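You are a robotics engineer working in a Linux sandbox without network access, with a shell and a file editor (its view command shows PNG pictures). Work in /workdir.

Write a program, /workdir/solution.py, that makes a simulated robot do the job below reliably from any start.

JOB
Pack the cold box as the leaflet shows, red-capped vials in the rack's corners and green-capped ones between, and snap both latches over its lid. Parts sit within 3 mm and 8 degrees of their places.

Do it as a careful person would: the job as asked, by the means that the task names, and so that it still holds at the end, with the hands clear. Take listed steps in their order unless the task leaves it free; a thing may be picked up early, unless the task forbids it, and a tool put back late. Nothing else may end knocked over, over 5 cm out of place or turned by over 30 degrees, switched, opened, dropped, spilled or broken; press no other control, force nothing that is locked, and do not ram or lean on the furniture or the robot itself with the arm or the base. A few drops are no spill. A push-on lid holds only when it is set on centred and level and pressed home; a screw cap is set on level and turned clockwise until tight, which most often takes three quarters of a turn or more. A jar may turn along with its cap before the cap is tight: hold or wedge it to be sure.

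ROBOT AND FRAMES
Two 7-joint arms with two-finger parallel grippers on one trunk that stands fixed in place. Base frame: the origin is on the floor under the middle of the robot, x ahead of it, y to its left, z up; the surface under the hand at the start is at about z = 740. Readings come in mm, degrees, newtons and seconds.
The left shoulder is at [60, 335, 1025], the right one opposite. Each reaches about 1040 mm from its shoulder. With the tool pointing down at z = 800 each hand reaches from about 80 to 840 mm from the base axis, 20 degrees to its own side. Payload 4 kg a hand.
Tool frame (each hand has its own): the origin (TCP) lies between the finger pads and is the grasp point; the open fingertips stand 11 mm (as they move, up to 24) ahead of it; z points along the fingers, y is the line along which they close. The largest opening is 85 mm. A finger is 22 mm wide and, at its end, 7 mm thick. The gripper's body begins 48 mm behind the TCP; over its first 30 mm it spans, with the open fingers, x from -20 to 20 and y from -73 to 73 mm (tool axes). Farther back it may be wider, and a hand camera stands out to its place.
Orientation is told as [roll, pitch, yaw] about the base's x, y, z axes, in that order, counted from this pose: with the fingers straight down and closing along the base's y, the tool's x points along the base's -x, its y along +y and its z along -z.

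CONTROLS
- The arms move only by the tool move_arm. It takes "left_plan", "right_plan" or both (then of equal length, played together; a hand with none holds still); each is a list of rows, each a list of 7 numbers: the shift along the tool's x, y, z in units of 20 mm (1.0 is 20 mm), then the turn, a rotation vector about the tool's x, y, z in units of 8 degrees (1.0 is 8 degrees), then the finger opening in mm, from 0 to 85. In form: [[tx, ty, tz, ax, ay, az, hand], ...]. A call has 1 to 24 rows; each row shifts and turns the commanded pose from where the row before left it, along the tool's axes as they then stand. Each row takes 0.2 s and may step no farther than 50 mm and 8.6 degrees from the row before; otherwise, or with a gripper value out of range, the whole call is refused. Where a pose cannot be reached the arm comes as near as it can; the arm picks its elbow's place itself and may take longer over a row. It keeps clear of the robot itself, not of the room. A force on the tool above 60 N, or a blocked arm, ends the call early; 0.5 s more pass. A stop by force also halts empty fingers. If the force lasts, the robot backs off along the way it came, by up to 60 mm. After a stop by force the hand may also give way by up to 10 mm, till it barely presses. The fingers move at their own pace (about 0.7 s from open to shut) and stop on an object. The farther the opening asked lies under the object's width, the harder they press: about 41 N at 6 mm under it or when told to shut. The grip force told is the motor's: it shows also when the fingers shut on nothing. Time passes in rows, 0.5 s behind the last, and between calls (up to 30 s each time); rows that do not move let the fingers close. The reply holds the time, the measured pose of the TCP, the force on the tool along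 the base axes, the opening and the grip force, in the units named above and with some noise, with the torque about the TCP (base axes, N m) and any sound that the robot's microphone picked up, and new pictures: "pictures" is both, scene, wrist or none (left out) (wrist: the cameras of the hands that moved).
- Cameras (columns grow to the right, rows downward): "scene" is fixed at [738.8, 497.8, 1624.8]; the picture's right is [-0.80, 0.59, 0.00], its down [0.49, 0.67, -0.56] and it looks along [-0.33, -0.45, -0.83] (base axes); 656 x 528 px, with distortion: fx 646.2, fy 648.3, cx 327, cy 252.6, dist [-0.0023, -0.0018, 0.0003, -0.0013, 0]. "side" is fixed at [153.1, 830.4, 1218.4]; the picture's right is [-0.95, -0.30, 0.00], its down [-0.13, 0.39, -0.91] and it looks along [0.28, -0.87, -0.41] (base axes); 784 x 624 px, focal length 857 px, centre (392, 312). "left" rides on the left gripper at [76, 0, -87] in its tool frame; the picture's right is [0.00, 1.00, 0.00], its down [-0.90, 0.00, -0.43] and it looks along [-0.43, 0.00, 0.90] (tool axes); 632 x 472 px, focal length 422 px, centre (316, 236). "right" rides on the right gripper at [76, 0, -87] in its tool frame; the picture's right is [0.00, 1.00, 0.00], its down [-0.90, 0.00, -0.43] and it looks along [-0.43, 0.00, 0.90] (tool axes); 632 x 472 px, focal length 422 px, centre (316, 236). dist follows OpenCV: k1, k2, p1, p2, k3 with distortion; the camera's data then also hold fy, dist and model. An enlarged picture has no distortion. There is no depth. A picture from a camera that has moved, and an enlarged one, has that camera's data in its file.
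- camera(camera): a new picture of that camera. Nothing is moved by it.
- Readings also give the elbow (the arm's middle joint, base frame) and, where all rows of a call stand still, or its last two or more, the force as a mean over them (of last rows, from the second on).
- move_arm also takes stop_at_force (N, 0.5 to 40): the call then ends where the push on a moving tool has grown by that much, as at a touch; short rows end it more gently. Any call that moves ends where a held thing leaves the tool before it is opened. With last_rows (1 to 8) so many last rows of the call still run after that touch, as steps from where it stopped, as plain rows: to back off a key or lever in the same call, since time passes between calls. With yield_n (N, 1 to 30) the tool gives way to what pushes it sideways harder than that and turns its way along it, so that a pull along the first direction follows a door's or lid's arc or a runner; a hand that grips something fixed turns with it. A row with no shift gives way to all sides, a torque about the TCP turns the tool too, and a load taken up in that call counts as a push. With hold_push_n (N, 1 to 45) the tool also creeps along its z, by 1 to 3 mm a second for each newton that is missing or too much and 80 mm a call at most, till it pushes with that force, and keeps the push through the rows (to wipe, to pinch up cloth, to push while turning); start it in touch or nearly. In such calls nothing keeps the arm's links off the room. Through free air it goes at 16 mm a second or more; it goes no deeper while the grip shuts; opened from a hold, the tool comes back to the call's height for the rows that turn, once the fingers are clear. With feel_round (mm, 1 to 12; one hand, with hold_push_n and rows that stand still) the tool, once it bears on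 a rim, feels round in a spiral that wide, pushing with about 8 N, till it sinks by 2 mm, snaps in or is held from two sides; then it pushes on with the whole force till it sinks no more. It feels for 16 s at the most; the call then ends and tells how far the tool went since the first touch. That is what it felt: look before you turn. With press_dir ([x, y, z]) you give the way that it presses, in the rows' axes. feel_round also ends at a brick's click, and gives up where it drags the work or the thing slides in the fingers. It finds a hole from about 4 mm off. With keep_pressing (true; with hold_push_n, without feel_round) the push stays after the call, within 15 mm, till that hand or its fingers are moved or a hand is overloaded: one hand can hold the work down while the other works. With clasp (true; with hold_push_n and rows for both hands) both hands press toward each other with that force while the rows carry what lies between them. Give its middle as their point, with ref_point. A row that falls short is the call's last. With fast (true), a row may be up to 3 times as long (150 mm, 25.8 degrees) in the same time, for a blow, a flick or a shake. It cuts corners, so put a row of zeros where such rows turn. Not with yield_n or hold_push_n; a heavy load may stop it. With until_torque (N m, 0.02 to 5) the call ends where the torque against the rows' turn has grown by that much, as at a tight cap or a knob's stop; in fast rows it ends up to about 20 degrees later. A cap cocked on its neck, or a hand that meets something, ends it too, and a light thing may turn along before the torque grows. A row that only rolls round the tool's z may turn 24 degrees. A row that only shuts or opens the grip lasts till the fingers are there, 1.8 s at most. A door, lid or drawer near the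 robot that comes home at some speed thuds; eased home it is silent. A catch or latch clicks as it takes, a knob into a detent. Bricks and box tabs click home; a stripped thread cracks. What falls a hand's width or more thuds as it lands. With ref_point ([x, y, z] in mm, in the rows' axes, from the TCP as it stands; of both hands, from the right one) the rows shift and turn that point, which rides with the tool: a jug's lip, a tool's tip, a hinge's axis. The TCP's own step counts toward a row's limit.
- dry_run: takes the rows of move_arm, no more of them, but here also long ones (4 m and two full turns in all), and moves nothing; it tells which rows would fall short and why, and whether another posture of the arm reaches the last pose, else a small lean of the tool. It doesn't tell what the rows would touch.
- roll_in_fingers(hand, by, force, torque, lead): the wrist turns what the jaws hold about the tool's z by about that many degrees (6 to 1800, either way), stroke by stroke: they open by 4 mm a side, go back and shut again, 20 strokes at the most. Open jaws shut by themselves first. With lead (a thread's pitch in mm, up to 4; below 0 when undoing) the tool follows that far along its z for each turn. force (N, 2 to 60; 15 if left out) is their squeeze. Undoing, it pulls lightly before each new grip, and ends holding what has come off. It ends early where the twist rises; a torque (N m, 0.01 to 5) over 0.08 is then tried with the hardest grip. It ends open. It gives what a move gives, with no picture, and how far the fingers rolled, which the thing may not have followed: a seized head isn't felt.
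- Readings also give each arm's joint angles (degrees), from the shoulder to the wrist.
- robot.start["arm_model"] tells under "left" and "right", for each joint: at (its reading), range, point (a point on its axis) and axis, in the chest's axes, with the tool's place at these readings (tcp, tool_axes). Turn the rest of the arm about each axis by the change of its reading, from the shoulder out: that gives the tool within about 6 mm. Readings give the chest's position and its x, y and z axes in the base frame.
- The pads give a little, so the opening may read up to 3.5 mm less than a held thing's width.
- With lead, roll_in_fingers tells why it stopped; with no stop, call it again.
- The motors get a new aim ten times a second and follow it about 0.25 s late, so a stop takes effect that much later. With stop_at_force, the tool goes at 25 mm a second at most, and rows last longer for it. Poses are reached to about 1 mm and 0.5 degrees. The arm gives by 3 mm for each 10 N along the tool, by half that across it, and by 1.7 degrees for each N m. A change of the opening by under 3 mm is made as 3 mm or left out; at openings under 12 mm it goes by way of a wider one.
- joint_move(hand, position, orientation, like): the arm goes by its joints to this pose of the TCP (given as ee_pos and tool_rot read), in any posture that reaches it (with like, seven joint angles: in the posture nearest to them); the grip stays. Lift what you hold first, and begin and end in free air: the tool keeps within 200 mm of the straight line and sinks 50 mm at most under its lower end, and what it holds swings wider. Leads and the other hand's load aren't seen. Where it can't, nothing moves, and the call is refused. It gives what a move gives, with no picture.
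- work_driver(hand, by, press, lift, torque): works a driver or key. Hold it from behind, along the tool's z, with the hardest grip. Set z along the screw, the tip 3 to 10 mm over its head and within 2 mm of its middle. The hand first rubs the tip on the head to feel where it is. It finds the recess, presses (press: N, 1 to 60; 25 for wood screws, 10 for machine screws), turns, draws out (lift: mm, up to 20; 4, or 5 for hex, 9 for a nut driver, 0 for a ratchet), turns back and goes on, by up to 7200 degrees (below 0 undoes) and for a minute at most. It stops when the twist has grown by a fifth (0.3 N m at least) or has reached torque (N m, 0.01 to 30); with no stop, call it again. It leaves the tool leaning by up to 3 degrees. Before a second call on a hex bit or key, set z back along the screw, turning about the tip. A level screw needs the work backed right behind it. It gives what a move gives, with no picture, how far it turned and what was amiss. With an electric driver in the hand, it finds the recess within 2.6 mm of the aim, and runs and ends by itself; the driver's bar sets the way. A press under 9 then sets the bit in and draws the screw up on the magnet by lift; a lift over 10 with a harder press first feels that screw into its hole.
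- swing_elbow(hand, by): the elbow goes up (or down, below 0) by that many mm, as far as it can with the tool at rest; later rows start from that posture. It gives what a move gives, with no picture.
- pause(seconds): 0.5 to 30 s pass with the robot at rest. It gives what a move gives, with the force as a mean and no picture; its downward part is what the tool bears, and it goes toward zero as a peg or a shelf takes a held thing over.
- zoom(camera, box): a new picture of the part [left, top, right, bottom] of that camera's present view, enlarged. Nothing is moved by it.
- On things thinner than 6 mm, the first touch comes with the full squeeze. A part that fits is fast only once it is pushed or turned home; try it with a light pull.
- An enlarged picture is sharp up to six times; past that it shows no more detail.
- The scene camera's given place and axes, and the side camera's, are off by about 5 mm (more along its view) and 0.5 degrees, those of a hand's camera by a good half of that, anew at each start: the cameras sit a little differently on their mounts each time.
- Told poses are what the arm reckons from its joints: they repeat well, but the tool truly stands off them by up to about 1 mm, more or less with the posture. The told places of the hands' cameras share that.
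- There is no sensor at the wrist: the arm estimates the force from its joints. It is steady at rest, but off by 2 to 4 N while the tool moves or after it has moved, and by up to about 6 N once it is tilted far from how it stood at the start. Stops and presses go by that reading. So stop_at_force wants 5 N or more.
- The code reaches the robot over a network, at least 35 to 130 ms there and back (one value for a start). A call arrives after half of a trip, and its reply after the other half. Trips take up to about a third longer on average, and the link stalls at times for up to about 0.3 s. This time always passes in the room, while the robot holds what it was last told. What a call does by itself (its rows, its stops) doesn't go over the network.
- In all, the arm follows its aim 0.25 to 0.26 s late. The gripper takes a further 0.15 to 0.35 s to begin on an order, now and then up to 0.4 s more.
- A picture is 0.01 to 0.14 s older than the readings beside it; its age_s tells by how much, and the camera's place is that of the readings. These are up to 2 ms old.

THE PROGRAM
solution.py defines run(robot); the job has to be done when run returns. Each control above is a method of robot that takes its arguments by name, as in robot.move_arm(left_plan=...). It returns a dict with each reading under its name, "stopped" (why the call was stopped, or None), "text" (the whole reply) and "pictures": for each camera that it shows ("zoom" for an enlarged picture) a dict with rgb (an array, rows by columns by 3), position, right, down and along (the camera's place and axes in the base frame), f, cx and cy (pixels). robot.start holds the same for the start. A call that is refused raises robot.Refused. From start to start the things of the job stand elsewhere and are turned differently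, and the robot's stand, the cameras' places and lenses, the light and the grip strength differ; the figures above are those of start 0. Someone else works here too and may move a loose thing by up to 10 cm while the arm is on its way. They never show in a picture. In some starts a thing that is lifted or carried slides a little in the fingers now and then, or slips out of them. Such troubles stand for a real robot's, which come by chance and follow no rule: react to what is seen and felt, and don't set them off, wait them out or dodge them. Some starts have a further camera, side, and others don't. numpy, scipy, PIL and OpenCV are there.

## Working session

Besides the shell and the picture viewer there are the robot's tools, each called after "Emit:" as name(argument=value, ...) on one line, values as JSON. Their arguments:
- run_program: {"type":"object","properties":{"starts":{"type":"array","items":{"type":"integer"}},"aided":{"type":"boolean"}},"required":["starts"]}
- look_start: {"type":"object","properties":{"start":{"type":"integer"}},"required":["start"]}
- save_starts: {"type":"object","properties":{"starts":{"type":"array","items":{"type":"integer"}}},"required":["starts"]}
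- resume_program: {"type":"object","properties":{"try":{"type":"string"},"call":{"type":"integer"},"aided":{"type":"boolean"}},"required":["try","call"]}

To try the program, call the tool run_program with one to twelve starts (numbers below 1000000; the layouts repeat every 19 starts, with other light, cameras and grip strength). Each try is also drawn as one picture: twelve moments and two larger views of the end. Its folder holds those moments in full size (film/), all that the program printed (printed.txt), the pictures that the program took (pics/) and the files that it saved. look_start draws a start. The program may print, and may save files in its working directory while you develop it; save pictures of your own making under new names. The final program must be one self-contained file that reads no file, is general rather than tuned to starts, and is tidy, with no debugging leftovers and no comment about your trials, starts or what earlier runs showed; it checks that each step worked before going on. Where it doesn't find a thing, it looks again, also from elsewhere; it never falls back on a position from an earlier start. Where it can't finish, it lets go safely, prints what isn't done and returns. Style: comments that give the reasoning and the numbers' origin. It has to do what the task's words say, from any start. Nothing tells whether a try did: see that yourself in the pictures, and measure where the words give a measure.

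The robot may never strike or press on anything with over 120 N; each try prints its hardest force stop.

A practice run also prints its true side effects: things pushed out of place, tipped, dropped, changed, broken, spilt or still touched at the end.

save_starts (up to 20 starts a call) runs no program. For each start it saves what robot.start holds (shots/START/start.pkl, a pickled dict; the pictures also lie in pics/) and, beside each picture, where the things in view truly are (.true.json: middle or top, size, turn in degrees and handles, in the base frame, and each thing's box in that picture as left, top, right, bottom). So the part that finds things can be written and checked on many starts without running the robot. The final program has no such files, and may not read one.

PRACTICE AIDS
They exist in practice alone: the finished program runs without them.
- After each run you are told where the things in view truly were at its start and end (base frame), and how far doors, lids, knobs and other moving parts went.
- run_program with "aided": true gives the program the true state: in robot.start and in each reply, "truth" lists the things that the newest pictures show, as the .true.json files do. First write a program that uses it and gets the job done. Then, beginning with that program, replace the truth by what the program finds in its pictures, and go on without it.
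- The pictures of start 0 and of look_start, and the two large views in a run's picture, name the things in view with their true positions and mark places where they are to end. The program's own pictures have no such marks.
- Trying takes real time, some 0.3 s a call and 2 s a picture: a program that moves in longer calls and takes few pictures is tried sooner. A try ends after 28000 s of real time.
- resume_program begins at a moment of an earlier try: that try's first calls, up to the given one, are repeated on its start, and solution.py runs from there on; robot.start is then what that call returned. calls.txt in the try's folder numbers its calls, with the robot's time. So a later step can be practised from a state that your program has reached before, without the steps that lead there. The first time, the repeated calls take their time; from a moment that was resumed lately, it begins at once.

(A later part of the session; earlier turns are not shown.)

```bash
cd /workdir && wc -l src/*.py solution.py && cat src/a_geometry.py src/b_parts.py
```

```text
   135 src/a_geometry.py
   157 src/b_parts.py
   239 src/c_vision.py
   166 src/d_arm.py
   452 src/e_job.py
    28 src/z_debug.py
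  1177 solution.py
  2354 total
"""Pack the cold box in the leaflet's order, then snap both latches over its lid.

Order: four coolant packs along the walls, the rack, red-capped vials in its corners,
green-capped ones between, the inner cover, the logger in the cover's ring, the lid.

The gaps are 0.5 to 1.3 mm a side, less than the hand cameras' mounting error. So each
arm first calibrates its camera on the box's rim, and then works from its own pictures:
a part's known outline is fitted to the edges seen, on the table, in the fingers and in
the box. Lengths are in mm and angles in degrees; poses are 4 x 4 matrices. The parts'
sizes were measured from calibrated pictures, the gripper's from its data and its profile.
"""
import math
from collections import namedtuple

import cv2
import numpy as np
from scipy.ndimage import map_coordinates
from scipy.optimize import least_squares
from scipy.spatial.transform import Rotation


class Trouble(Exception):
    """A step did not work; the text says why."""


# ---------------------------------------------------------------- poses

X, Y, Z = np.eye(3)
FINGERS_DOWN = np.diag([-1.0, 1.0, -1.0, 1.0])
inv = np.linalg.inv
norm = np.linalg.norm


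def shift(x=0.0, y=0.0, z=0.0):
    pose = np.eye(4)
    pose[:3, 3] = x, y, z
    return pose


def turn(axis, angle=1.0):
    pose = np.eye(4)
    pose[:3, :3] = Rotation.from_rotvec(np.multiply(axis, angle), degrees=True).as_matrix()
    return pose


def twist(six):
    """The pose for a shift (first three numbers) and a rotation vector (last three)."""
    return shift(*six[:3]) @ turn(six[3:])


def untwist(pose):
    return np.r_[pose[:3, 3], Rotation.from_matrix(pose[:3, :3]).as_rotvec(degrees=True)]


def apply(pose, points):
    return np.asarray(points, float) @ pose[:3, :3].T + pose[:3, 3]


def unit(vectors):
    return vectors / np.maximum(norm(vectors, axis=-1, keepdims=True), 1e-9)


def wrap(angle, period=360.0):
    return (angle + period / 2) % period - period / 2


def yaw_of(pose):
    """Heading by the y axis, which stays level when a hand leans."""
    return math.degrees(math.atan2(-pose[0, 1], pose[1, 1]))


def tilt_of(pose):
    return math.degrees(math.acos(np.clip(pose[2, 2], -1, 1)))


def apart(a, b):
    """The level distance between two poses."""
    return norm(a[:2, 3] - b[:2, 3])


def hand(yaw, lean=0.0):
    """Fingers down; with a positive lean the wrist tips away from the camera's side."""
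    return turn(Z, yaw) @ turn(Y, lean) @ FINGERS_DOWN


# A block is (pose, low corner, high corner).

def block(pose, x, y, z):
    return (pose, *np.array([sorted(x), sorted(y), sorted(z)], float).T)


def hidden(eye, points, blocks):
    """Which points lie behind or in one of the blocks, seen from the eye."""
    out = np.zeros(points.shape[:-1], bool)
    for pose, low, high in blocks:
        start = apply(inv(pose), eye)
        way = (points - eye) @ pose[:3, :3] + 1e-9
        a, b = (low - start) / way, (high - start) / way
        enter, leave = np.minimum(a, b).max(-1), np.maximum(a, b).min(-1)
        out |= (enter < leave) & (enter < 1) & (leave > 0)
    return out


# ---------------------------------------------------------------- the gripper's shape

def fingertip(opening):
    """How far the tips stand ahead of the TCP: 11 mm when open, on links of 57.5 mm."""
    return math.sqrt(57.5 ** 2 - (opening / 2 - 5.7) ** 2) - 33


def finger_blocks(tool, opening, margin=0.0):
    """Pad, its backing and the knuckle of both fingers."""
    half, tip = opening / 2, fingertip(opening)
    return [block(tool, (-wide - margin, wide + margin),
                  (side * (half - margin), side * (half + thick + margin)),
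                  (tip - upper, tip - lower + margin))
            for side in (-1, 1)
            for wide, thick, lower, upper in ((11, 7.5, 0, 38), (8, 14, 6, 38), (14.5, 32, 38, 60))]


def gripper_points(opening):
    """Points on the underside of everything that rides on the wrist, in the tool frame."""
    tool, spread = np.eye(4), 62 + opening / 7.5
    blocks = finger_blocks(tool, opening) + [
        block(tool, (-20, 20), (8 - spread, spread - 8), (-80, -35)),    # links, lower half
        block(tool, (-20, 20), (-spread, spread), (-80, -50)),           # links, upper half
        block(tool, (-58, 95), (-18, 18), (-125, -78)),                  # camera, its counterpart
        block(tool, (-45, 45), (-45, 45), (-200, -95)),                  # body
        block(tool, (0, 95), (-48, 48), (-200, -125))]                   # the wrist's sensor head
    points = []
    for _, low, high in blocks:
        xs, ys = (np.linspace(low[k], high[k], 2 + int((high[k] - low[k]) / 9)) for k in (0, 1))
        points += [(x, y, z) for x in xs for y in ys for z in (high[2], (low[2] + high[2]) / 2)]
    return np.array(points)


# ---------------------------------------------------------------- the parts

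# Samples along an edge between two faces. A rounded edge has its points on the rounding's
# axis. With `crease` it is seen whenever the first face is, otherwise only as a silhouette.
# `channel` names the picture that falls off outward across it ("any": any change of colour).
Edge = namedtuple("Edge", "points along face other radius crease channel")


def line(start, end, face, other, radius=0.0, crease=False, channel="any"):
    start, end = np.array(start, float), np.array(end, float)
    count = int(np.clip(norm(end - start) / 3, 8, 24))
    points = np.linspace(start, end, count)
    return Edge(points, *(np.tile(v, (count, 1)) for v in (unit(end - start), face, other)),
                radius, crease, channel)


def circle(size, z, face=Z, radius=0.0, crease=False, channel="any", centre=(0, 0), count=36):
    angles = np.arange(count) * 2 * math.pi / count
    out = np.c_[np.cos(angles), np.sin(angles), np.zeros(count)]
    points = out * (size - radius) + (*centre, z) - face * radius
    return Edge(points, np.cross(Z, out), np.tile(face, (count, 1)), out, radius, crease, channel)


def stripe(size, low, high, channel):
    """Both edges of a coloured band round an upright cylinder."""
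    rings = ((circle(size, low), -Z), (circle(size, high), Z))
    return [Edge(ring.points, ring.along, ring.other, ring.face * side, 0.0, True, channel) for ring, side in rings]


def rectangle(half_x, half_y, z, face=Z, radius=0.0, crease=False, channel="any"):
    inner = np.array([half_x - radius, half_y - radius, 0])
    middle = Z * z - face * radius
    return [line(middle + (out - 0.94 * np.cross(Z, out)) * inner,
                 middle + (out + 0.94 * np.cross(Z, out)) * inner, face, out, radius, crease, channel)
            for out in (X, Y, -X, -Y)]


def uprights(half_x, half_y, low, high, radius, channel="any"):
    """The four upright edges of a block; with the radius at its full size, a cylinder's wall."""
    feet = [(sx * X * (half_x - radius) + sy * Y * (half_y - radius), sx * X, sy * Y)
            for sx in (-1, 1) for sy in (-1, 1)]
    return [line(foot + Z * low, foot + Z * high, a, b, radius, False, channel) for foot, a, b in feet]


class Kind:
    """A kind of part. Its frame has the origin in the middle of its underside, z up.

    solids:  upright prisms (half x, half y, corner radius, top) that together enclose it;
             the last one is what the fingers hold
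    period:  the turn after which it looks the same (0: round)
    edges:   its outline; `stem_hides` if the last solid can stand in front of it
    pattern: (channel, height, on, off): seen from above at that height, the channel is high
             where on(x, y) holds and low where off(x, y) does
    tips:    how high above its underside the fingertips come when they hold it
    """

    def __init__(self, name, solids, period, edges, pattern, tips=0.0, stem_hides=False, count=1):
        self.name, self.solids, self.period, self.edges = name, solids, period, edges
        self.pattern, self.tips, self.stem_hides, self.count = pattern, tips, stem_hides, count
        self.height = max(solid[3] for solid in solids)
        self.width = 2 * solids[-1][0]
        self.size = max(math.hypot(hx - r, hy - r) + r for hx, hy, r, _ in solids)

    def blocks(self, pose, margin=1.0):
        return [block(pose, (-hx - margin, hx + margin), (-hy - margin, hy + margin), (0, top + margin))
                for hx, hy, _, top in self.solids]

    def distance(self, pose, points):
        """How far the points stay clear of the part, on their way straight down to where they are."""
        local = apply(inv(pose), points)
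        gaps = []
        for hx, hy, r, top in self.solids:
            beyond = np.abs(local[:, :2]) - (hx - r, hy - r)
            level = norm(np.maximum(beyond, 0), axis=1) + np.minimum(beyond.max(1), 0) - r
            gaps.append(np.maximum(level, local[:, 2] - top))
        return np.min(gaps)


def band(inner, outer):
    return lambda x, y: (np.hypot(x, y) >= inner) & (np.hypot(x, y) <= outer)


def frame(inner, outer, longer=0.0):
    def inside(x, y):
        reach = np.maximum(abs(x), abs(y) - longer)
        return (reach >= inner) & (reach <= outer)
    return inside


# The box, in its own frame (x away from the robot, latches at +y and -y).
RIM = 115.0          # top of the blue shell
LINER = 113.2        # top of the white liner
FLOOR = 16.0
GUIDES = 57.0        # top of the ribs that part the packs' slots from the rack's place
POSTS = 87.0         # top of the corner posts, which carry the inner cover
SLOT = 53.5          # from the middle to a pack's slot, between rib (43) and wall (64)
# The rack, and the cover's ring.
RACK_TOP = 19.0
HOLE_FLOOR = 4.0
PITCH = 25.0
HOLES = [(i * PITCH, j * PITCH) for i in (-1, 0, 1) for j in (-1, 0, 1) if i or j]
PLATE = 4.0
RING_TOP = 12.5
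PLUG = 5.0           # the lid's underside reaches this far into the box
# A latch, as (outward, up) from the middle of the box's underside. Open, it hangs 125 degrees
# from upright, and the thumb lip on its back is its lowest point, 46 degrees below the hinge.
HINGE = np.array([87.0, 88.5])
LIP = 48.5           # from the hinge to that lip


def from_holes(x, y):
    return np.min([np.hypot(x - a, y - b) for a, b in HOLES], axis=0)


def vial(colour):
    return Kind(colour + "-capped vial", [(8, 8, 8, 30), (7.5, 7.5, 7.5, 38)], 0,
                [circle(7.5, 38, Z, 0.7, channel=colour), circle(7.5, 35.1, -Z, channel=colour)],
                (colour + " mask", 37, band(0, 6), band(10.5, 14)), tips=30, count=4)


BOX = Kind("cold box", [(17, 140, 0, 80), (22, 110, 0, 94), (83, 83, 0, RIM)], 90,
           rectangle(65.55, 65.55, LINER, crease=True, channel="bright"),
           ("blue mask", LINER, frame(68, 80), frame(48, 62)))
PACK = Kind("coolant pack", [(9.5, 41, 0, 56.2), (7.4, 7.4, 7.4, 68)], 180,
            rectangle(9.5, 41, 56.2, Z, 4.2) + uprights(9.5, 41, 8, 51, 4.2) + rectangle(9.5, 41, 0, -Z, 4.2)
            + [circle(7.4, 68, Z, 1, count=24)],
            ("pale", 55, frame(0, 7, 31.5), frame(12, 17, 31.5)), tips=58.5, stem_hides=True, count=4)
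PACK_BODY = np.array([(0, y, z) for y in (-34, -26, -18, 18, 26, 34) for z in (15, 35, 54)], float)
RACK = Kind("vial rack", [(39.5, 39.5, 0, RACK_TOP), (7.8, 7.8, 7.8, 64)], 90,
            [circle(8.55, RACK_TOP, crease=True, channel="dark", centre=hole, count=24) for hole in HOLES]
            + rectangle(39.6, 39.6, RACK_TOP, crease=True, channel="bright"),
            ("white", RACK_TOP, lambda x, y: frame(9, 37)(x, y) & (from_holes(x, y) > 10.5),
             lambda x, y: from_holes(x, y) < 7), tips=51, stem_hides=True)
RED, GREEN = vial("red"), vial("green")
# The label's band tells a vial's tilt, but shows well only in an enlarged picture.
CLOSE_UP = {kind: kind.edges + stripe(8.05, 4, 7, kind.edges[0].channel) for kind in (RED, GREEN)}
COVER = Kind("inner cover", [(63, 63, 0, PLATE), (27, 27, 27, RING_TOP)], 90,
             [circle(23.6, RING_TOP, crease=True, channel="dark", count=48),
              circle(27, RING_TOP, crease=True, channel="bright", count=48)]
             + rectangle(62.9, 62.9, PLATE, crease=True),
             ("white", RING_TOP, band(24.2, 26.4), lambda x, y: band(20, 22.6)(x, y) | band(28, 30)(x, y)),
             tips=5.5)
LOGGER = Kind("temperature logger", [(23, 23, 23, 16)], 0,
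              [circle(23, 16, Z, 1.5, channel="yellow", count=72),
               circle(23, 0, -Z, 1.0, channel="yellow", count=72)],
              ("yellow mask", 12, band(16, 20), band(29, 34)), tips=10)
LID = Kind("lid", [(83, 83, 0, 23), (19, 19, 19, 45)], 90,
           [circle(19, 45, Z, 2, channel="blue", count=48)] + rectangle(83, 83, 23, Z, 3)
           + rectangle(83, 83, PLUG, -Z, 3),
           ("blue mask", 41, band(0, 15), band(27, 45)), tips=30)
PARTS = (PACK, RACK, RED, GREEN, COVER, LOGGER, LID)
# The leaflet's stand, in the box's frame: it begins about 120 mm behind the middle and leans back.
LEAFLET = Kind("leaflet", [(200, 260, 0, 30), (165, 260, 0, 80), (130, 260, 0, 130), (95, 260, 0, 250)],
               0, [], None)
LEAFLET_AT = shift(330)
```

```bash
cd /workdir && cat src/c_vision.py
```

```text
# ---------------------------------------------------------------- seeing

def white_balance(rgb):
    """Gains that make the neutral things (table, liner, fingers) grey and the bright ones 0.8."""
    pixels = rgb[::3, ::3].reshape(-1, 3).astype(np.float32)
    gains = np.ones(3, np.float32)
    for limit in (0.3, 0.18, 0.1):
        top = (pixels * gains).max(1)
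        neutral = (top - (pixels * gains).min(1) < limit * top) & (pixels.max(1) < 250) & (top > 25)
        if neutral.sum() > 50:
            gains = 1 / np.median(pixels[neutral] / pixels[neutral].mean(1, keepdims=True), axis=0)
    return gains * 0.8 / np.percentile(pixels.mean(1), 92)


class View:
    """A picture with its camera's pose (x right, y down, z along) and what stands in its way."""

    # Hue range and least saturation of each colour after white balance. The mat's hue is 190.
    HUES = {"red": (-14, 14, 0.3), "green": (115, 168, 0.28), "yellow": (32, 58, 0.4),
            "blue": (207, 235, 0.42), "pale": (195, 212, 0.12)}

    def __init__(self, picture, pose, gains, tool=None, blocks=()):
        self.picture, self.pose, self.tool, self.blocks = picture, pose, tool, list(blocks)
        self.focal = np.array([picture["f"], picture.get("fy", picture["f"])])
        self.centre = np.array([picture["cx"], picture["cy"]]) - 0.5
        self.rgb = picture["rgb"].astype(np.float32) * np.float32(gains)
        self.channels = {}
        # The outlines are good to about half a plain pixel, so enlarged pictures count in coarser ones.
        self.coarse = max(1.0, picture["f"] / 860)
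        self.gains = gains  #DBG

    @property
    def eye(self):
        return self.pose[:3, 3]

    def project(self, points):
        local = (points - self.eye) @ self.pose[:3, :3]
        return local[..., :2] / np.maximum(local[..., 2:], 1.0) * self.focal + self.centre

    def sees(self, points, blocks=(), border=2):
        pixels = self.project(points)
        inside = (pixels > border) & (pixels < np.array(self.rgb.shape[1::-1]) - 1 - border)
        return inside.all(-1) & ~hidden(self.eye, points, self.blocks + list(blocks))

    def channel(self, name):
        if name not in self.channels:
            self.channels[name] = np.asarray(self.make_channel(name), np.float32)
        return self.channels[name]

    def make_channel(self, name):
        red, green, blue = self.rgb.transpose(2, 0, 1)
        if name == "hsv":
            return cv2.cvtColor(cv2.GaussianBlur(self.rgb, (0, 0), 0.7), cv2.COLOR_RGB2HSV)
        if name.endswith(" mask"):
            low, high, least = self.HUES[name.split()[0]]
            hue, saturation, value = self.channel("hsv").transpose(2, 0, 1)
            return ((hue - low) % 360 <= high - low) & (saturation > least) & (value > 0.15)
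        if name == "icy":
            # The packs' light blue, which glare turns into cyan or white.
            return np.maximum(self.channel("pale mask"), self.picture["rgb"][..., 2] >= 248)
        if name == "pale":
            # A pack's top is the brightest such thing there is; other bright things count less.
            return blue * (0.6 + 0.4 * self.channel("icy"))
        if name == "white":
            return np.log(np.maximum(self.rgb.min(2), 0.1))
        grey = 0.3 * red + 0.59 * green + 0.11 * blue
        return {"bright": grey, "dark": -grey, "red": red - np.maximum(green, blue),
                "green": green - np.maximum(red, blue), "yellow": (red + green) / 2 - blue, "blue": blue - red}[name]

    def find_edges(self, points, along, out, channel, reach):
        """Search `reach` pixels to each side of the points for the edge. Gives the edge's
        pixels, the direction across it, and whether there was one."""
        pixels = self.project(points)
        tangent = unit(self.project(points + 0.1 * along) - pixels)
        across = tangent[:, ::-1] * (-1, 1)
        across *= np.sign(np.sum(across * (self.project(points + 0.1 * out) - pixels), 1))[:, None]
        steps = np.arange(-reach - 1.25, reach + 1.3, 0.25)
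        grid = (pixels[:, None, None] + steps[:, None, None] * across[:, None, None]
                + np.array([-1, 0, 1])[:, None] * tangent[:, None, None])

        def fall(image):
            profile = map_coordinates(image, [grid[..., 1], grid[..., 0]], order=1, mode="nearest").mean(2)
            return profile[:, :-6] - profile[:, 6:]

        if channel == "any":
            strength = np.sqrt(np.mean([fall(self.rgb[..., k]) ** 2 for k in range(3)], axis=0))
        else:
            strength = fall(self.channel(channel))
        steps, rows = steps[3:-3], np.arange(len(points))
        best = np.clip((strength * np.exp(-0.5 * (steps / (1.2 * reach)) ** 2)).argmax(1), 2, len(steps) - 3)
        for _ in range(2):
            best = np.clip(best + np.sign(strength[rows, best + 1] - strength[rows, best - 1]).astype(int)
                           * (np.maximum(strength[rows, best + 1], strength[rows, best - 1]) > strength[rows, best]),
                           2, len(steps) - 3)
        before, peak, after = (strength[rows, best + k] for k in (-2, 0, 2))
        offset = steps[best] + 0.25 * (before - after) / np.minimum(before - 2 * peak + after, -1e-6)
        # Steps under 0.025 of white are grain.
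        found = (peak > 0.025) & (peak >= before) & (peak >= after)
        return pixels + offset[:, None] * across, across, found


Sighting = namedtuple("Sighting", "view points pixels across found")


def sight(view, kind, pose, reach, blocks=(), edges=None):
    """Where the picture has the edges that the part would show at this pose; points in its frame."""
    eye = apply(inv(pose), view.eye)
    stem = kind.blocks(pose)[-1:] if kind.stem_hides else []
    by_channel = {}
    for edge in edges or kind.edges:
        ray = unit(edge.points - eye)
        first, second = np.sum(edge.face * ray, 1) < 0, np.sum(edge.other * ray, 1) < 0
        if edge.crease:
            shown, out = first, edge.other
        else:
            out = unit(np.cross(edge.along, ray))
            shown, out = first != second, out * np.sign(np.sum(out * (edge.face + edge.other), 1))[:, None]
        by_channel.setdefault(edge.channel, []).append(np.c_[edge.points + edge.radius * out, edge.along, out][shown])
    parts = []
    for channel, samples in by_channel.items():
        samples = np.vstack(samples)
        world, on_stem = apply(pose, samples[:, :3]), samples[:, 2] > kind.solids[0][3] + 0.5
        samples = samples[view.sees(world, blocks) & (on_stem | ~hidden(view.eye, world, stem))]
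        along, out = samples[:, 3:6] @ pose[:3, :3].T, samples[:, 6:] @ pose[:3, :3].T
        parts.append((samples[:, :3], *view.find_edges(apply(pose, samples[:, :3]), along, out, channel,
                                                       reach * view.coarse)))
    return Sighting(view, *(np.concatenate(column) for column in zip(*parts)))


def misses(sightings, pose):
    """In pixels, how far each edge that was found lies from the part's outline."""
    return np.concatenate([np.sum((s.view.project(apply(pose, s.points)) - s.pixels) * s.across, 1)[s.found]
                           / s.view.coarse for s in sightings])


# quality: the share of the outline in view that has an edge within a pixel; seen: that many
# samples; doubt: how loosely they fix the level position, in mm for a pixel of noise.
Fit = namedtuple("Fit", "pose quality seen doubt")


def fit(kind, pose, views, leeway, reaches=(6, 3, 2), pivot=None, blocks=(), edges=None):
    """Move the part's outline onto the edges in the views. `leeway` tells how far the given
    pose may be off: three shifts and three turns, in the frame `pivot` (else the part's)."""
    pivot = pose if pivot is None else pivot
    relative, leeway, change = inv(pivot) @ pose, np.array(leeway, float), np.zeros(6)

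    def posed(six):
        return pivot @ twist(six) @ relative

    for reach in reaches:
        sightings = [sight(view, kind, posed(change), reach, blocks, edges) for view in views]
        for _ in range(4):
            miss = misses(sightings, posed(change))
            slopes = np.array([misses(sightings, posed(change + 0.01 * d)) - miss for d in np.eye(6)]).T
            slopes *= leeway / 0.01
            weights = 1 / (1 + (miss / (reach / 4)) ** 2)
            spread = inv(slopes.T @ (slopes * weights[:, None]) + np.eye(6))
            change -= leeway * (spread @ (slopes.T @ (miss * weights) + change / np.maximum(leeway, 1e-9)))
    seen = int(np.sum(abs(misses(sightings, posed(change))) < 1.0))
    result = Fit(posed(change), seen / max(1, sum(len(s.found) for s in sightings)), seen,
                 norm((leeway * np.sqrt(np.diag(spread)))[:2]))
    DBG.fit(kind, result, sightings)  #DBG
    return result


def level_leeway(kind, far, height=0.0):
    """For a part that stands upright: it may be `far` mm off, and turned to match."""
    return far, far, height, 0, 0, (far * 57 / kind.size if kind.period else 0)


def candidates(view, kind, ground, centre, span, blocks=(), most=6):
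    """Poses at which the part's pattern shows, best first, on the level `ground` near `centre`."""
    channel, height, on, off = kind.pattern
    cell = 2.5 if kind is BOX else 1.25
    steps = np.arange(-span, span, cell)
    xs, ys = np.meshgrid(centre[0] + steps, centre[1] + steps)
    grid = np.stack([xs, ys, np.full_like(xs, ground + height)], -1)
    pixels = view.project(grid).astype(np.float32)
    valid = cv2.resize(view.sees(grid[::4, ::4], blocks).astype(np.float32), xs.shape)
    flat = cv2.remap(view.channel(channel), pixels[..., 0], pixels[..., 1], cv2.INTER_LINEAR) * valid
    if channel.endswith("mask") and flat.sum() * cell ** 2 < 40:
        return []
    half = int(min(kind.size + 12, 46 if kind in (COVER, LID) else 115) / cell)
    kx, ky = np.meshgrid(*[np.arange(-half, half + 1) * cell] * 2)

    def mean(region, yaw):
        c, s = math.cos(math.radians(yaw)), math.sin(math.radians(yaw))
        kernel = region(c * kx + s * ky, c * ky - s * kx).astype(np.float32)
        total, share = (cv2.filter2D(image, -1, kernel / kernel.sum(), borderType=cv2.BORDER_CONSTANT)
                        for image in (flat, valid))
        return np.where(share > 0.55, total / np.maximum(share, 0.55), np.nan)

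    # The patterns of cover and lid are round; their turn is found from their sides afterwards.
    yaws = [0] if kind in (COVER, LID) or not kind.period else np.arange(-kind.period / 2, kind.period / 2, 7.5)
    scores = np.nan_to_num([mean(on, yaw) - mean(off, yaw) for yaw in yaws])
    score, found = scores.max(0), []
    while len(found) < most and score.max() > (0.4 if channel.endswith("mask") else 0.06):
        row, column = np.unravel_index(score.argmax(), score.shape)
        pose = shift(xs[row, column], ys[row, column], ground) @ turn(Z, yaws[scores[:, row, column].argmax()])
        found.append(square_up(view, kind, pose, blocks) if kind in (COVER, LID) else pose)
        score[np.hypot(xs - pose[0, 3], ys - pose[1, 3]) < max(18, 0.4 * kind.size)] = 0
    return found


def square_up(view, kind, pose, blocks):
    """Turn a square part about its middle to where its sides meet the most edges."""
    half, _, _, top = kind.solids[0]
    sides = np.vstack([edge.points for edge in rectangle(half, half, top - 1)])
    poses = [pose @ turn(Z, yaw) for yaw in np.arange(-45, 45, 1.0)]
    points = np.array([apply(p, sides) for p in poses])
    pixels = view.project(points)
    smooth = cv2.GaussianBlur(view.rgb, (0, 0), 2)
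    slope = np.sqrt(sum(cv2.Sobel(smooth, -1, *d) ** 2 for d in ((1, 0), (0, 1))).sum(2))
    values = map_coordinates(np.sqrt(slope), [pixels[..., 1], pixels[..., 0]], order=1)
    return poses[int((values * view.sees(points, blocks)).sum(1).argmax())]


def share_of(view, mask, points, blocks=()):
    """The share of the points in view that show a colour."""
    pixels = view.project(points)[view.sees(points, blocks)]
    return map_coordinates(view.channel(mask), pixels.T[::-1], order=1).sum() / max(1, len(pixels))


def detect(view, kind, ground, centre, span=260, blocks=(), doubt=2.0):
    """The parts of a kind that stand in view: patterns that their outline confirms, best first."""
    whole = sum(len(edge.points) for edge in kind.edges if edge.crease or edge.face[0, 2] > 0)
    found = []
    for pose in candidates(view, kind, ground, centre, span, blocks, 2 * kind.count + 2):
        result = fit(kind, pose, [view], level_leeway(kind, 8, 6 if kind is BOX else 1.5), (7, 4, 2), blocks=blocks)
        if result.quality > 0.6 and result.seen > (0.6 if kind is BOX else 0.25) * whole and result.doubt < doubt and (
                kind is not PACK or share_of(view, "icy", apply(result.pose, PACK_BODY), blocks) > 0.3):
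            found.append(result)
    distinct = []
    for result in sorted(found, key=lambda f: -f.quality):
        if all(apart(result.pose, other.pose) > 14 for other in distinct):
            distinct.append(result)
    return distinct[:kind.count]
```

```bash
cd /workdir && cat src/d_arm.py src/z_debug.py build.py
```

```text
# ---------------------------------------------------------------- one arm

# The hand camera's nominal place in the tool frame: 25.5 degrees off the fingers' direction.
NOMINAL_MOUNT = shift(76, 0, -87) @ turn(Y, -25.5) @ turn(Z, 90)


class Dropped(Trouble):
    """The fingers no longer hold the part."""


class Arm:
    def __init__(self, robot, name):
        self.robot, self.name = robot, name
        self.side = 1 if name == "left" else -1
        self.shoulder = np.array([60, 335 * self.side, 1025.0])
        self.mount = NOMINAL_MOUNT
        self.gains = white_balance(robot.start["pictures"][name]["rgb"])
        self.box = None         # the box's pose as this arm reckons it; the arms differ by a mm or two
        self.order = 85.0       # the opening last asked for
        self.holding = None     # the kind of part in the fingers
        self.held = None        # its pose in the tool frame
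        self.heard = []
        self.read(robot.start)

    @property
    def load(self):
        """The pose of the part in the fingers."""
        return self.pose @ self.held

    def read(self, reply):
        roll, pitch, yaw = reply[self.name + "_tool_rot"]
        self.pose = shift(*reply[self.name + "_ee_pos"]) @ turn(Z, yaw) @ turn(Y, pitch) @ turn(X, roll) @ FINGERS_DOWN
        self.opening = reply[self.name + "_opening"]
        self.elbow = np.array(reply[self.name + "_elbow"], float)
        self.joints = np.round(reply[self.name + "_joint angles"])  #DBG
        with open("joints.txt", "a") as f: print(reply["t"], self.name, *self.pose[:3, 3].round(), round(yaw_of(self.pose)), *self.elbow.round(), *self.joints, file=f)  #DBG
        self.force = np.array(reply[self.name + "_contact_force"], float)
        DBG.t = reply["t"]  #DBG

    def to_wrist(self, pose):
        """From the shoulder to the wrist, which lies 310 mm behind the TCP."""
        return apply(pose, (0, 0, -310)) - self.shoulder

    def heading(self, pose):
        return math.degrees(math.atan2(*self.to_wrist(pose)[1::-1]))

    def yaw(self, pose):
        """The pose's yaw, counted without passing the last joint's stop. With the elbow up,
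        that stop is where the camera's side faces the shoulder."""
        return self.heading(pose) + (yaw_of(pose) - self.heading(pose)) % 360

    def reaches(self, pose):
        """By the arm's model the wrist can be 243 to 735 mm from the shoulder."""
        return 255 < norm(self.to_wrist(pose)) < 725 and 20 < self.yaw(pose) - self.heading(pose) < 340

    def take_posture(self):
        """The arms start in various postures. Go up, and into the one with the elbow on top."""
        self.move(shift(z=1130 - self.pose[2, 3]) @ self.pose)
        try:
            self.read(self.robot.joint_move(hand=self.name, position=[470, 335 * self.side, 1130],
                                            orientation=[0, 0, 90 * self.side], like=[0, 15, 0, 75, 0, 90, 90]))
        except self.robot.Refused as refusal:
            raise Trouble(f"the {self.name} arm could not take its posture: {refusal}")

    def raise_elbow(self):
        """The elbow drifts as the hand turns; far to the side it could meet the room."""
        sideways = (self.elbow - self.shoulder) @ unit(np.cross(Z, self.to_wrist(self.pose)))
        if abs(sideways) > 70:
            self.read(self.robot.swing_elbow(hand=self.name, by=200))
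            DBG.log("elbow", self.name, round(sideways), round((self.elbow - self.shoulder) @ unit(np.cross(Z, self.to_wrist(self.pose)))), self.joints)  #DBG

    def between(self, start, goal, step):
        """Poses a row apart: a straight line, turning the way the wrist can go."""
        yaws = self.yaw(start), self.yaw(goal)
        first, last = (turn(Z, -yaw) @ shift(*-pose[:3, 3]) @ pose for yaw, pose in zip(yaws, (start, goal)))
        lean, way = untwist(inv(first) @ last)[3:], goal[:3, 3] - start[:3, 3]
        count = max(1, math.ceil(norm(way) / step), math.ceil((abs(yaws[1] - yaws[0]) + norm(lean)) / 8.2))
        return [shift(*(start[:3, 3] + way * t)) @ turn(Z, yaws[0] + (yaws[1] - yaws[0]) * t) @ first @ turn(lean, t)
                for t in np.arange(1, count + 1) / count]

    def rows(self, poses):
        steps = [untwist(inv(a) @ b) for a, b in zip([self.pose] + poses, poses)]
        return [[*map(float, step / (20, 20, 20, 8, 8, 8)), float(self.order)] for step in steps]

    def send(self, rows, **options):
        reply = self.robot.move_arm(**{self.name + "_plan": rows}, **options)
        DBG.calls = getattr(DBG, "calls", 0) + 1  #DBG
        self.read(reply)
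        if reply["stopped"] or "sound" in reply["text"] or "heard" in reply["text"]: DBG.log("STOP", reply["stopped"], [l for l in reply["text"].split("\n") if "sound" in l or "heard" in l], self.pose[:3, 3], self.force, self.opening)  #DBG
        self.heard += [line for line in reply["text"].split("\n") if line.startswith("heard")]
        if self.holding and self.opening < self.holding.width - 5:
            kind, self.holding = self.holding, None
            raise Dropped(f"the {kind.name} left the fingers")
        return reply

    def move(self, *goals, step=40.0, touch=None):
        """Go through the poses. With `touch` (N) a contact ends it; gives whether it got there."""
        poses = []
        for goal in goals:
            # The arm follows 0.25 s late; a row's rest keeps it from cutting a corner.
            poses += poses[-1:] + self.between(poses[-1] if poses else self.pose, goal, step)
        for first in range(0, len(poses), 24):
            stopped = self.send(self.rows(poses[first:first + 24]), **({"stop_at_force": touch} if touch else {}))["stopped"]
            if stopped and self.holding:
                self.rest(3)    # if the part has left, the fingers need this long to show it
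            if stopped and touch:
                return False
            if stopped:
                raise Trouble(f"the {self.name} arm was stopped: {stopped}")
        error = untwist(inv(self.pose) @ goals[-1])
        if not touch and (norm(error[:3]) > 8 or norm(error[3:]) > 4):
            error = untwist(inv(self.rest()) @ goals[-1])
            if norm(error[:3]) > 8 or norm(error[3:]) > 4:
                DBG.log("SHORT", error, goals[-1][:3, 3], self.joints)  #DBG
                raise Trouble(f"the {self.name} arm fell short of its aim")
        return True

    def rest(self, rows=1):
        self.send(self.rows([self.pose] * rows))
        return self.pose

    def grip(self, opening):
        self.order = opening
        self.rest()

    def travel(self, goal, clear):
        """Go to the goal, crossing over with the TCP no lower than `clear`."""
        goals = [shift(z=max(0.0, clear - pose[2, 3])) @ pose for pose in (self.pose, goal)] + [goal]
        self.move(*[g for g, before in zip(goals, [self.pose] + goals) if g is goal or norm(g - before) > 0.01],
                  step=30 if self.holding else 45)
        self.raise_elbow()

    def settle(self, goal, point, tolerance=0.3):
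        """Bring a point of the tool frame to where it would be at the goal. The joints stick
        and jump by about 0.5 mm, but the reading shows it, so correct until it is near enough."""
        for attempt in range(10):
            miss = apply(goal, point) - apply(self.pose, point)
            askew = norm(untwist(inv(self.pose) @ goal)[3:]) > 0.45 + 0.03 * attempt
            if norm(miss[:2]) < tolerance + 0.02 * attempt and abs(miss[2]) < 0.8 and not askew:
                break
            self.move(goal if askew else shift(*(0.8 * miss)) @ self.pose)
        DBG.log("settled", attempt, miss, untwist(inv(self.pose) @ goal)[3:])  #DBG

    def view_of(self, picture):
        return View(picture, self.pose @ self.mount, self.gains, self.pose, finger_blocks(self.pose, self.opening, 1.5))

    def look(self):
        """A picture after a row's rest, so that it agrees with the reading."""
        return self.view_of(self.send(self.rows([self.pose]), pictures="wrist")["pictures"][self.name])

    def look_closer(self, view, points):
        """An enlarged picture of the points, from where the view was taken."""
        pixels, size = view.project(points), np.array(view.rgb.shape[1::-1])
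        half = np.clip(np.max((pixels.max(0) - pixels.min(0)) / 2 / size), 0.085, 0.5) * size
        middle = np.clip((pixels.max(0) + pixels.min(0)) / 2, half, size - half)
        corners = [int(v) for v in np.r_[middle - half, middle + half]]
        DBG.calls += 1  #DBG
        return self.view_of(self.robot.zoom(camera=self.name, box=corners)["pictures"]["zoom"])

    def pose_to_see(self, point, yaw, lean, distance):
        """The pose that shows the point in the free part of the picture, above the fingers."""
        tool = hand(yaw, lean)
        ray = tool[:3, :3] @ (-0.3, 0, 0.954)
        return shift(*(point - distance * ray - apply(tool, NOMINAL_MOUNT[:3, 3]))) @ tool


class _Dbg:
    last = None
    n = 0
    def fit(self, kind, result, sightings): self.last = (kind, result, sightings)
    def draw(self, size=None):
        kind, result, sightings = self.last
        s = sightings[-1]; im = s.view.picture["rgb"]; uv = s.view.project(apply(result.pose, s.points))
        if len(uv) == 0: return cv2.resize(im, (400, 400))
        c = (uv.min(0) + uv.max(0)) / 2; k = 200 / (abs(uv - c).max() * 1.25 + 12)
        im = cv2.warpAffine(im, np.array([[k, 0, 200 - k * c[0]], [0, k, 200 - k * c[1]]]), (400, 400), flags=cv2.INTER_CUBIC)
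        good = s.found & (abs(np.sum((uv - s.pixels) * s.across, 1)) < s.view.coarse)
        for p, g in zip((uv - c) * k + 200, good):
            cv2.circle(im, (int(round(p[0])), int(round(p[1]))), 1, (0, 255, 0) if g else (255, 0, 255), -1)
        return im
    def snap(self, tag):
        im = self.draw(); self.n += 1
        cv2.putText(im, f"{self.n} {tag} q{self.last[1].quality:.2f}", (3, 14), 0, .5, (255, 255, 0), 1)
        cv2.imwrite(f"fit{self.n:03d}.jpg", im[..., ::-1])
    def keep(self, tag, view, **more):
        import pickle
        self.k = getattr(self, "k", 0) + 1
        pic = dict(view.picture); pic["rgb"] = cv2.imencode(".png", pic["rgb"])[1]
        pickle.dump(dict(pic=pic, pose=view.pose, tool=view.tool, blocks=view.blocks, gains=view.gains, **more), open(f"v{self.k:03d}_{tag}.pkl", "wb"))
    def log(self, *a):
        np.set_printoptions(precision=1, suppress=True, linewidth=200)
        with open("log.txt", "a") as f: print(f"[{getattr(self, 'calls', 0)} {getattr(self, 't', 0):.0f}s]", *a, file=f)
DBG = _Dbg()
"""build.py [final] : join src/*.py into solution.py"""
import glob,sys,re
final='final' in sys.argv
text=''.join(open(f).read() for f in sorted(glob.glob('/workdir/src/[a-z]_*.py')) if not(final and 'debug' in f))
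if final: text=''.join(l for l in text.splitlines(True) if '#DBG' not in l)
for extra in sys.argv[1:]:
    if extra.endswith('.py'): text+=open(extra).read()
compile(text,'solution.py','exec'); open('/workdir/solution.py','w').write(text)
```

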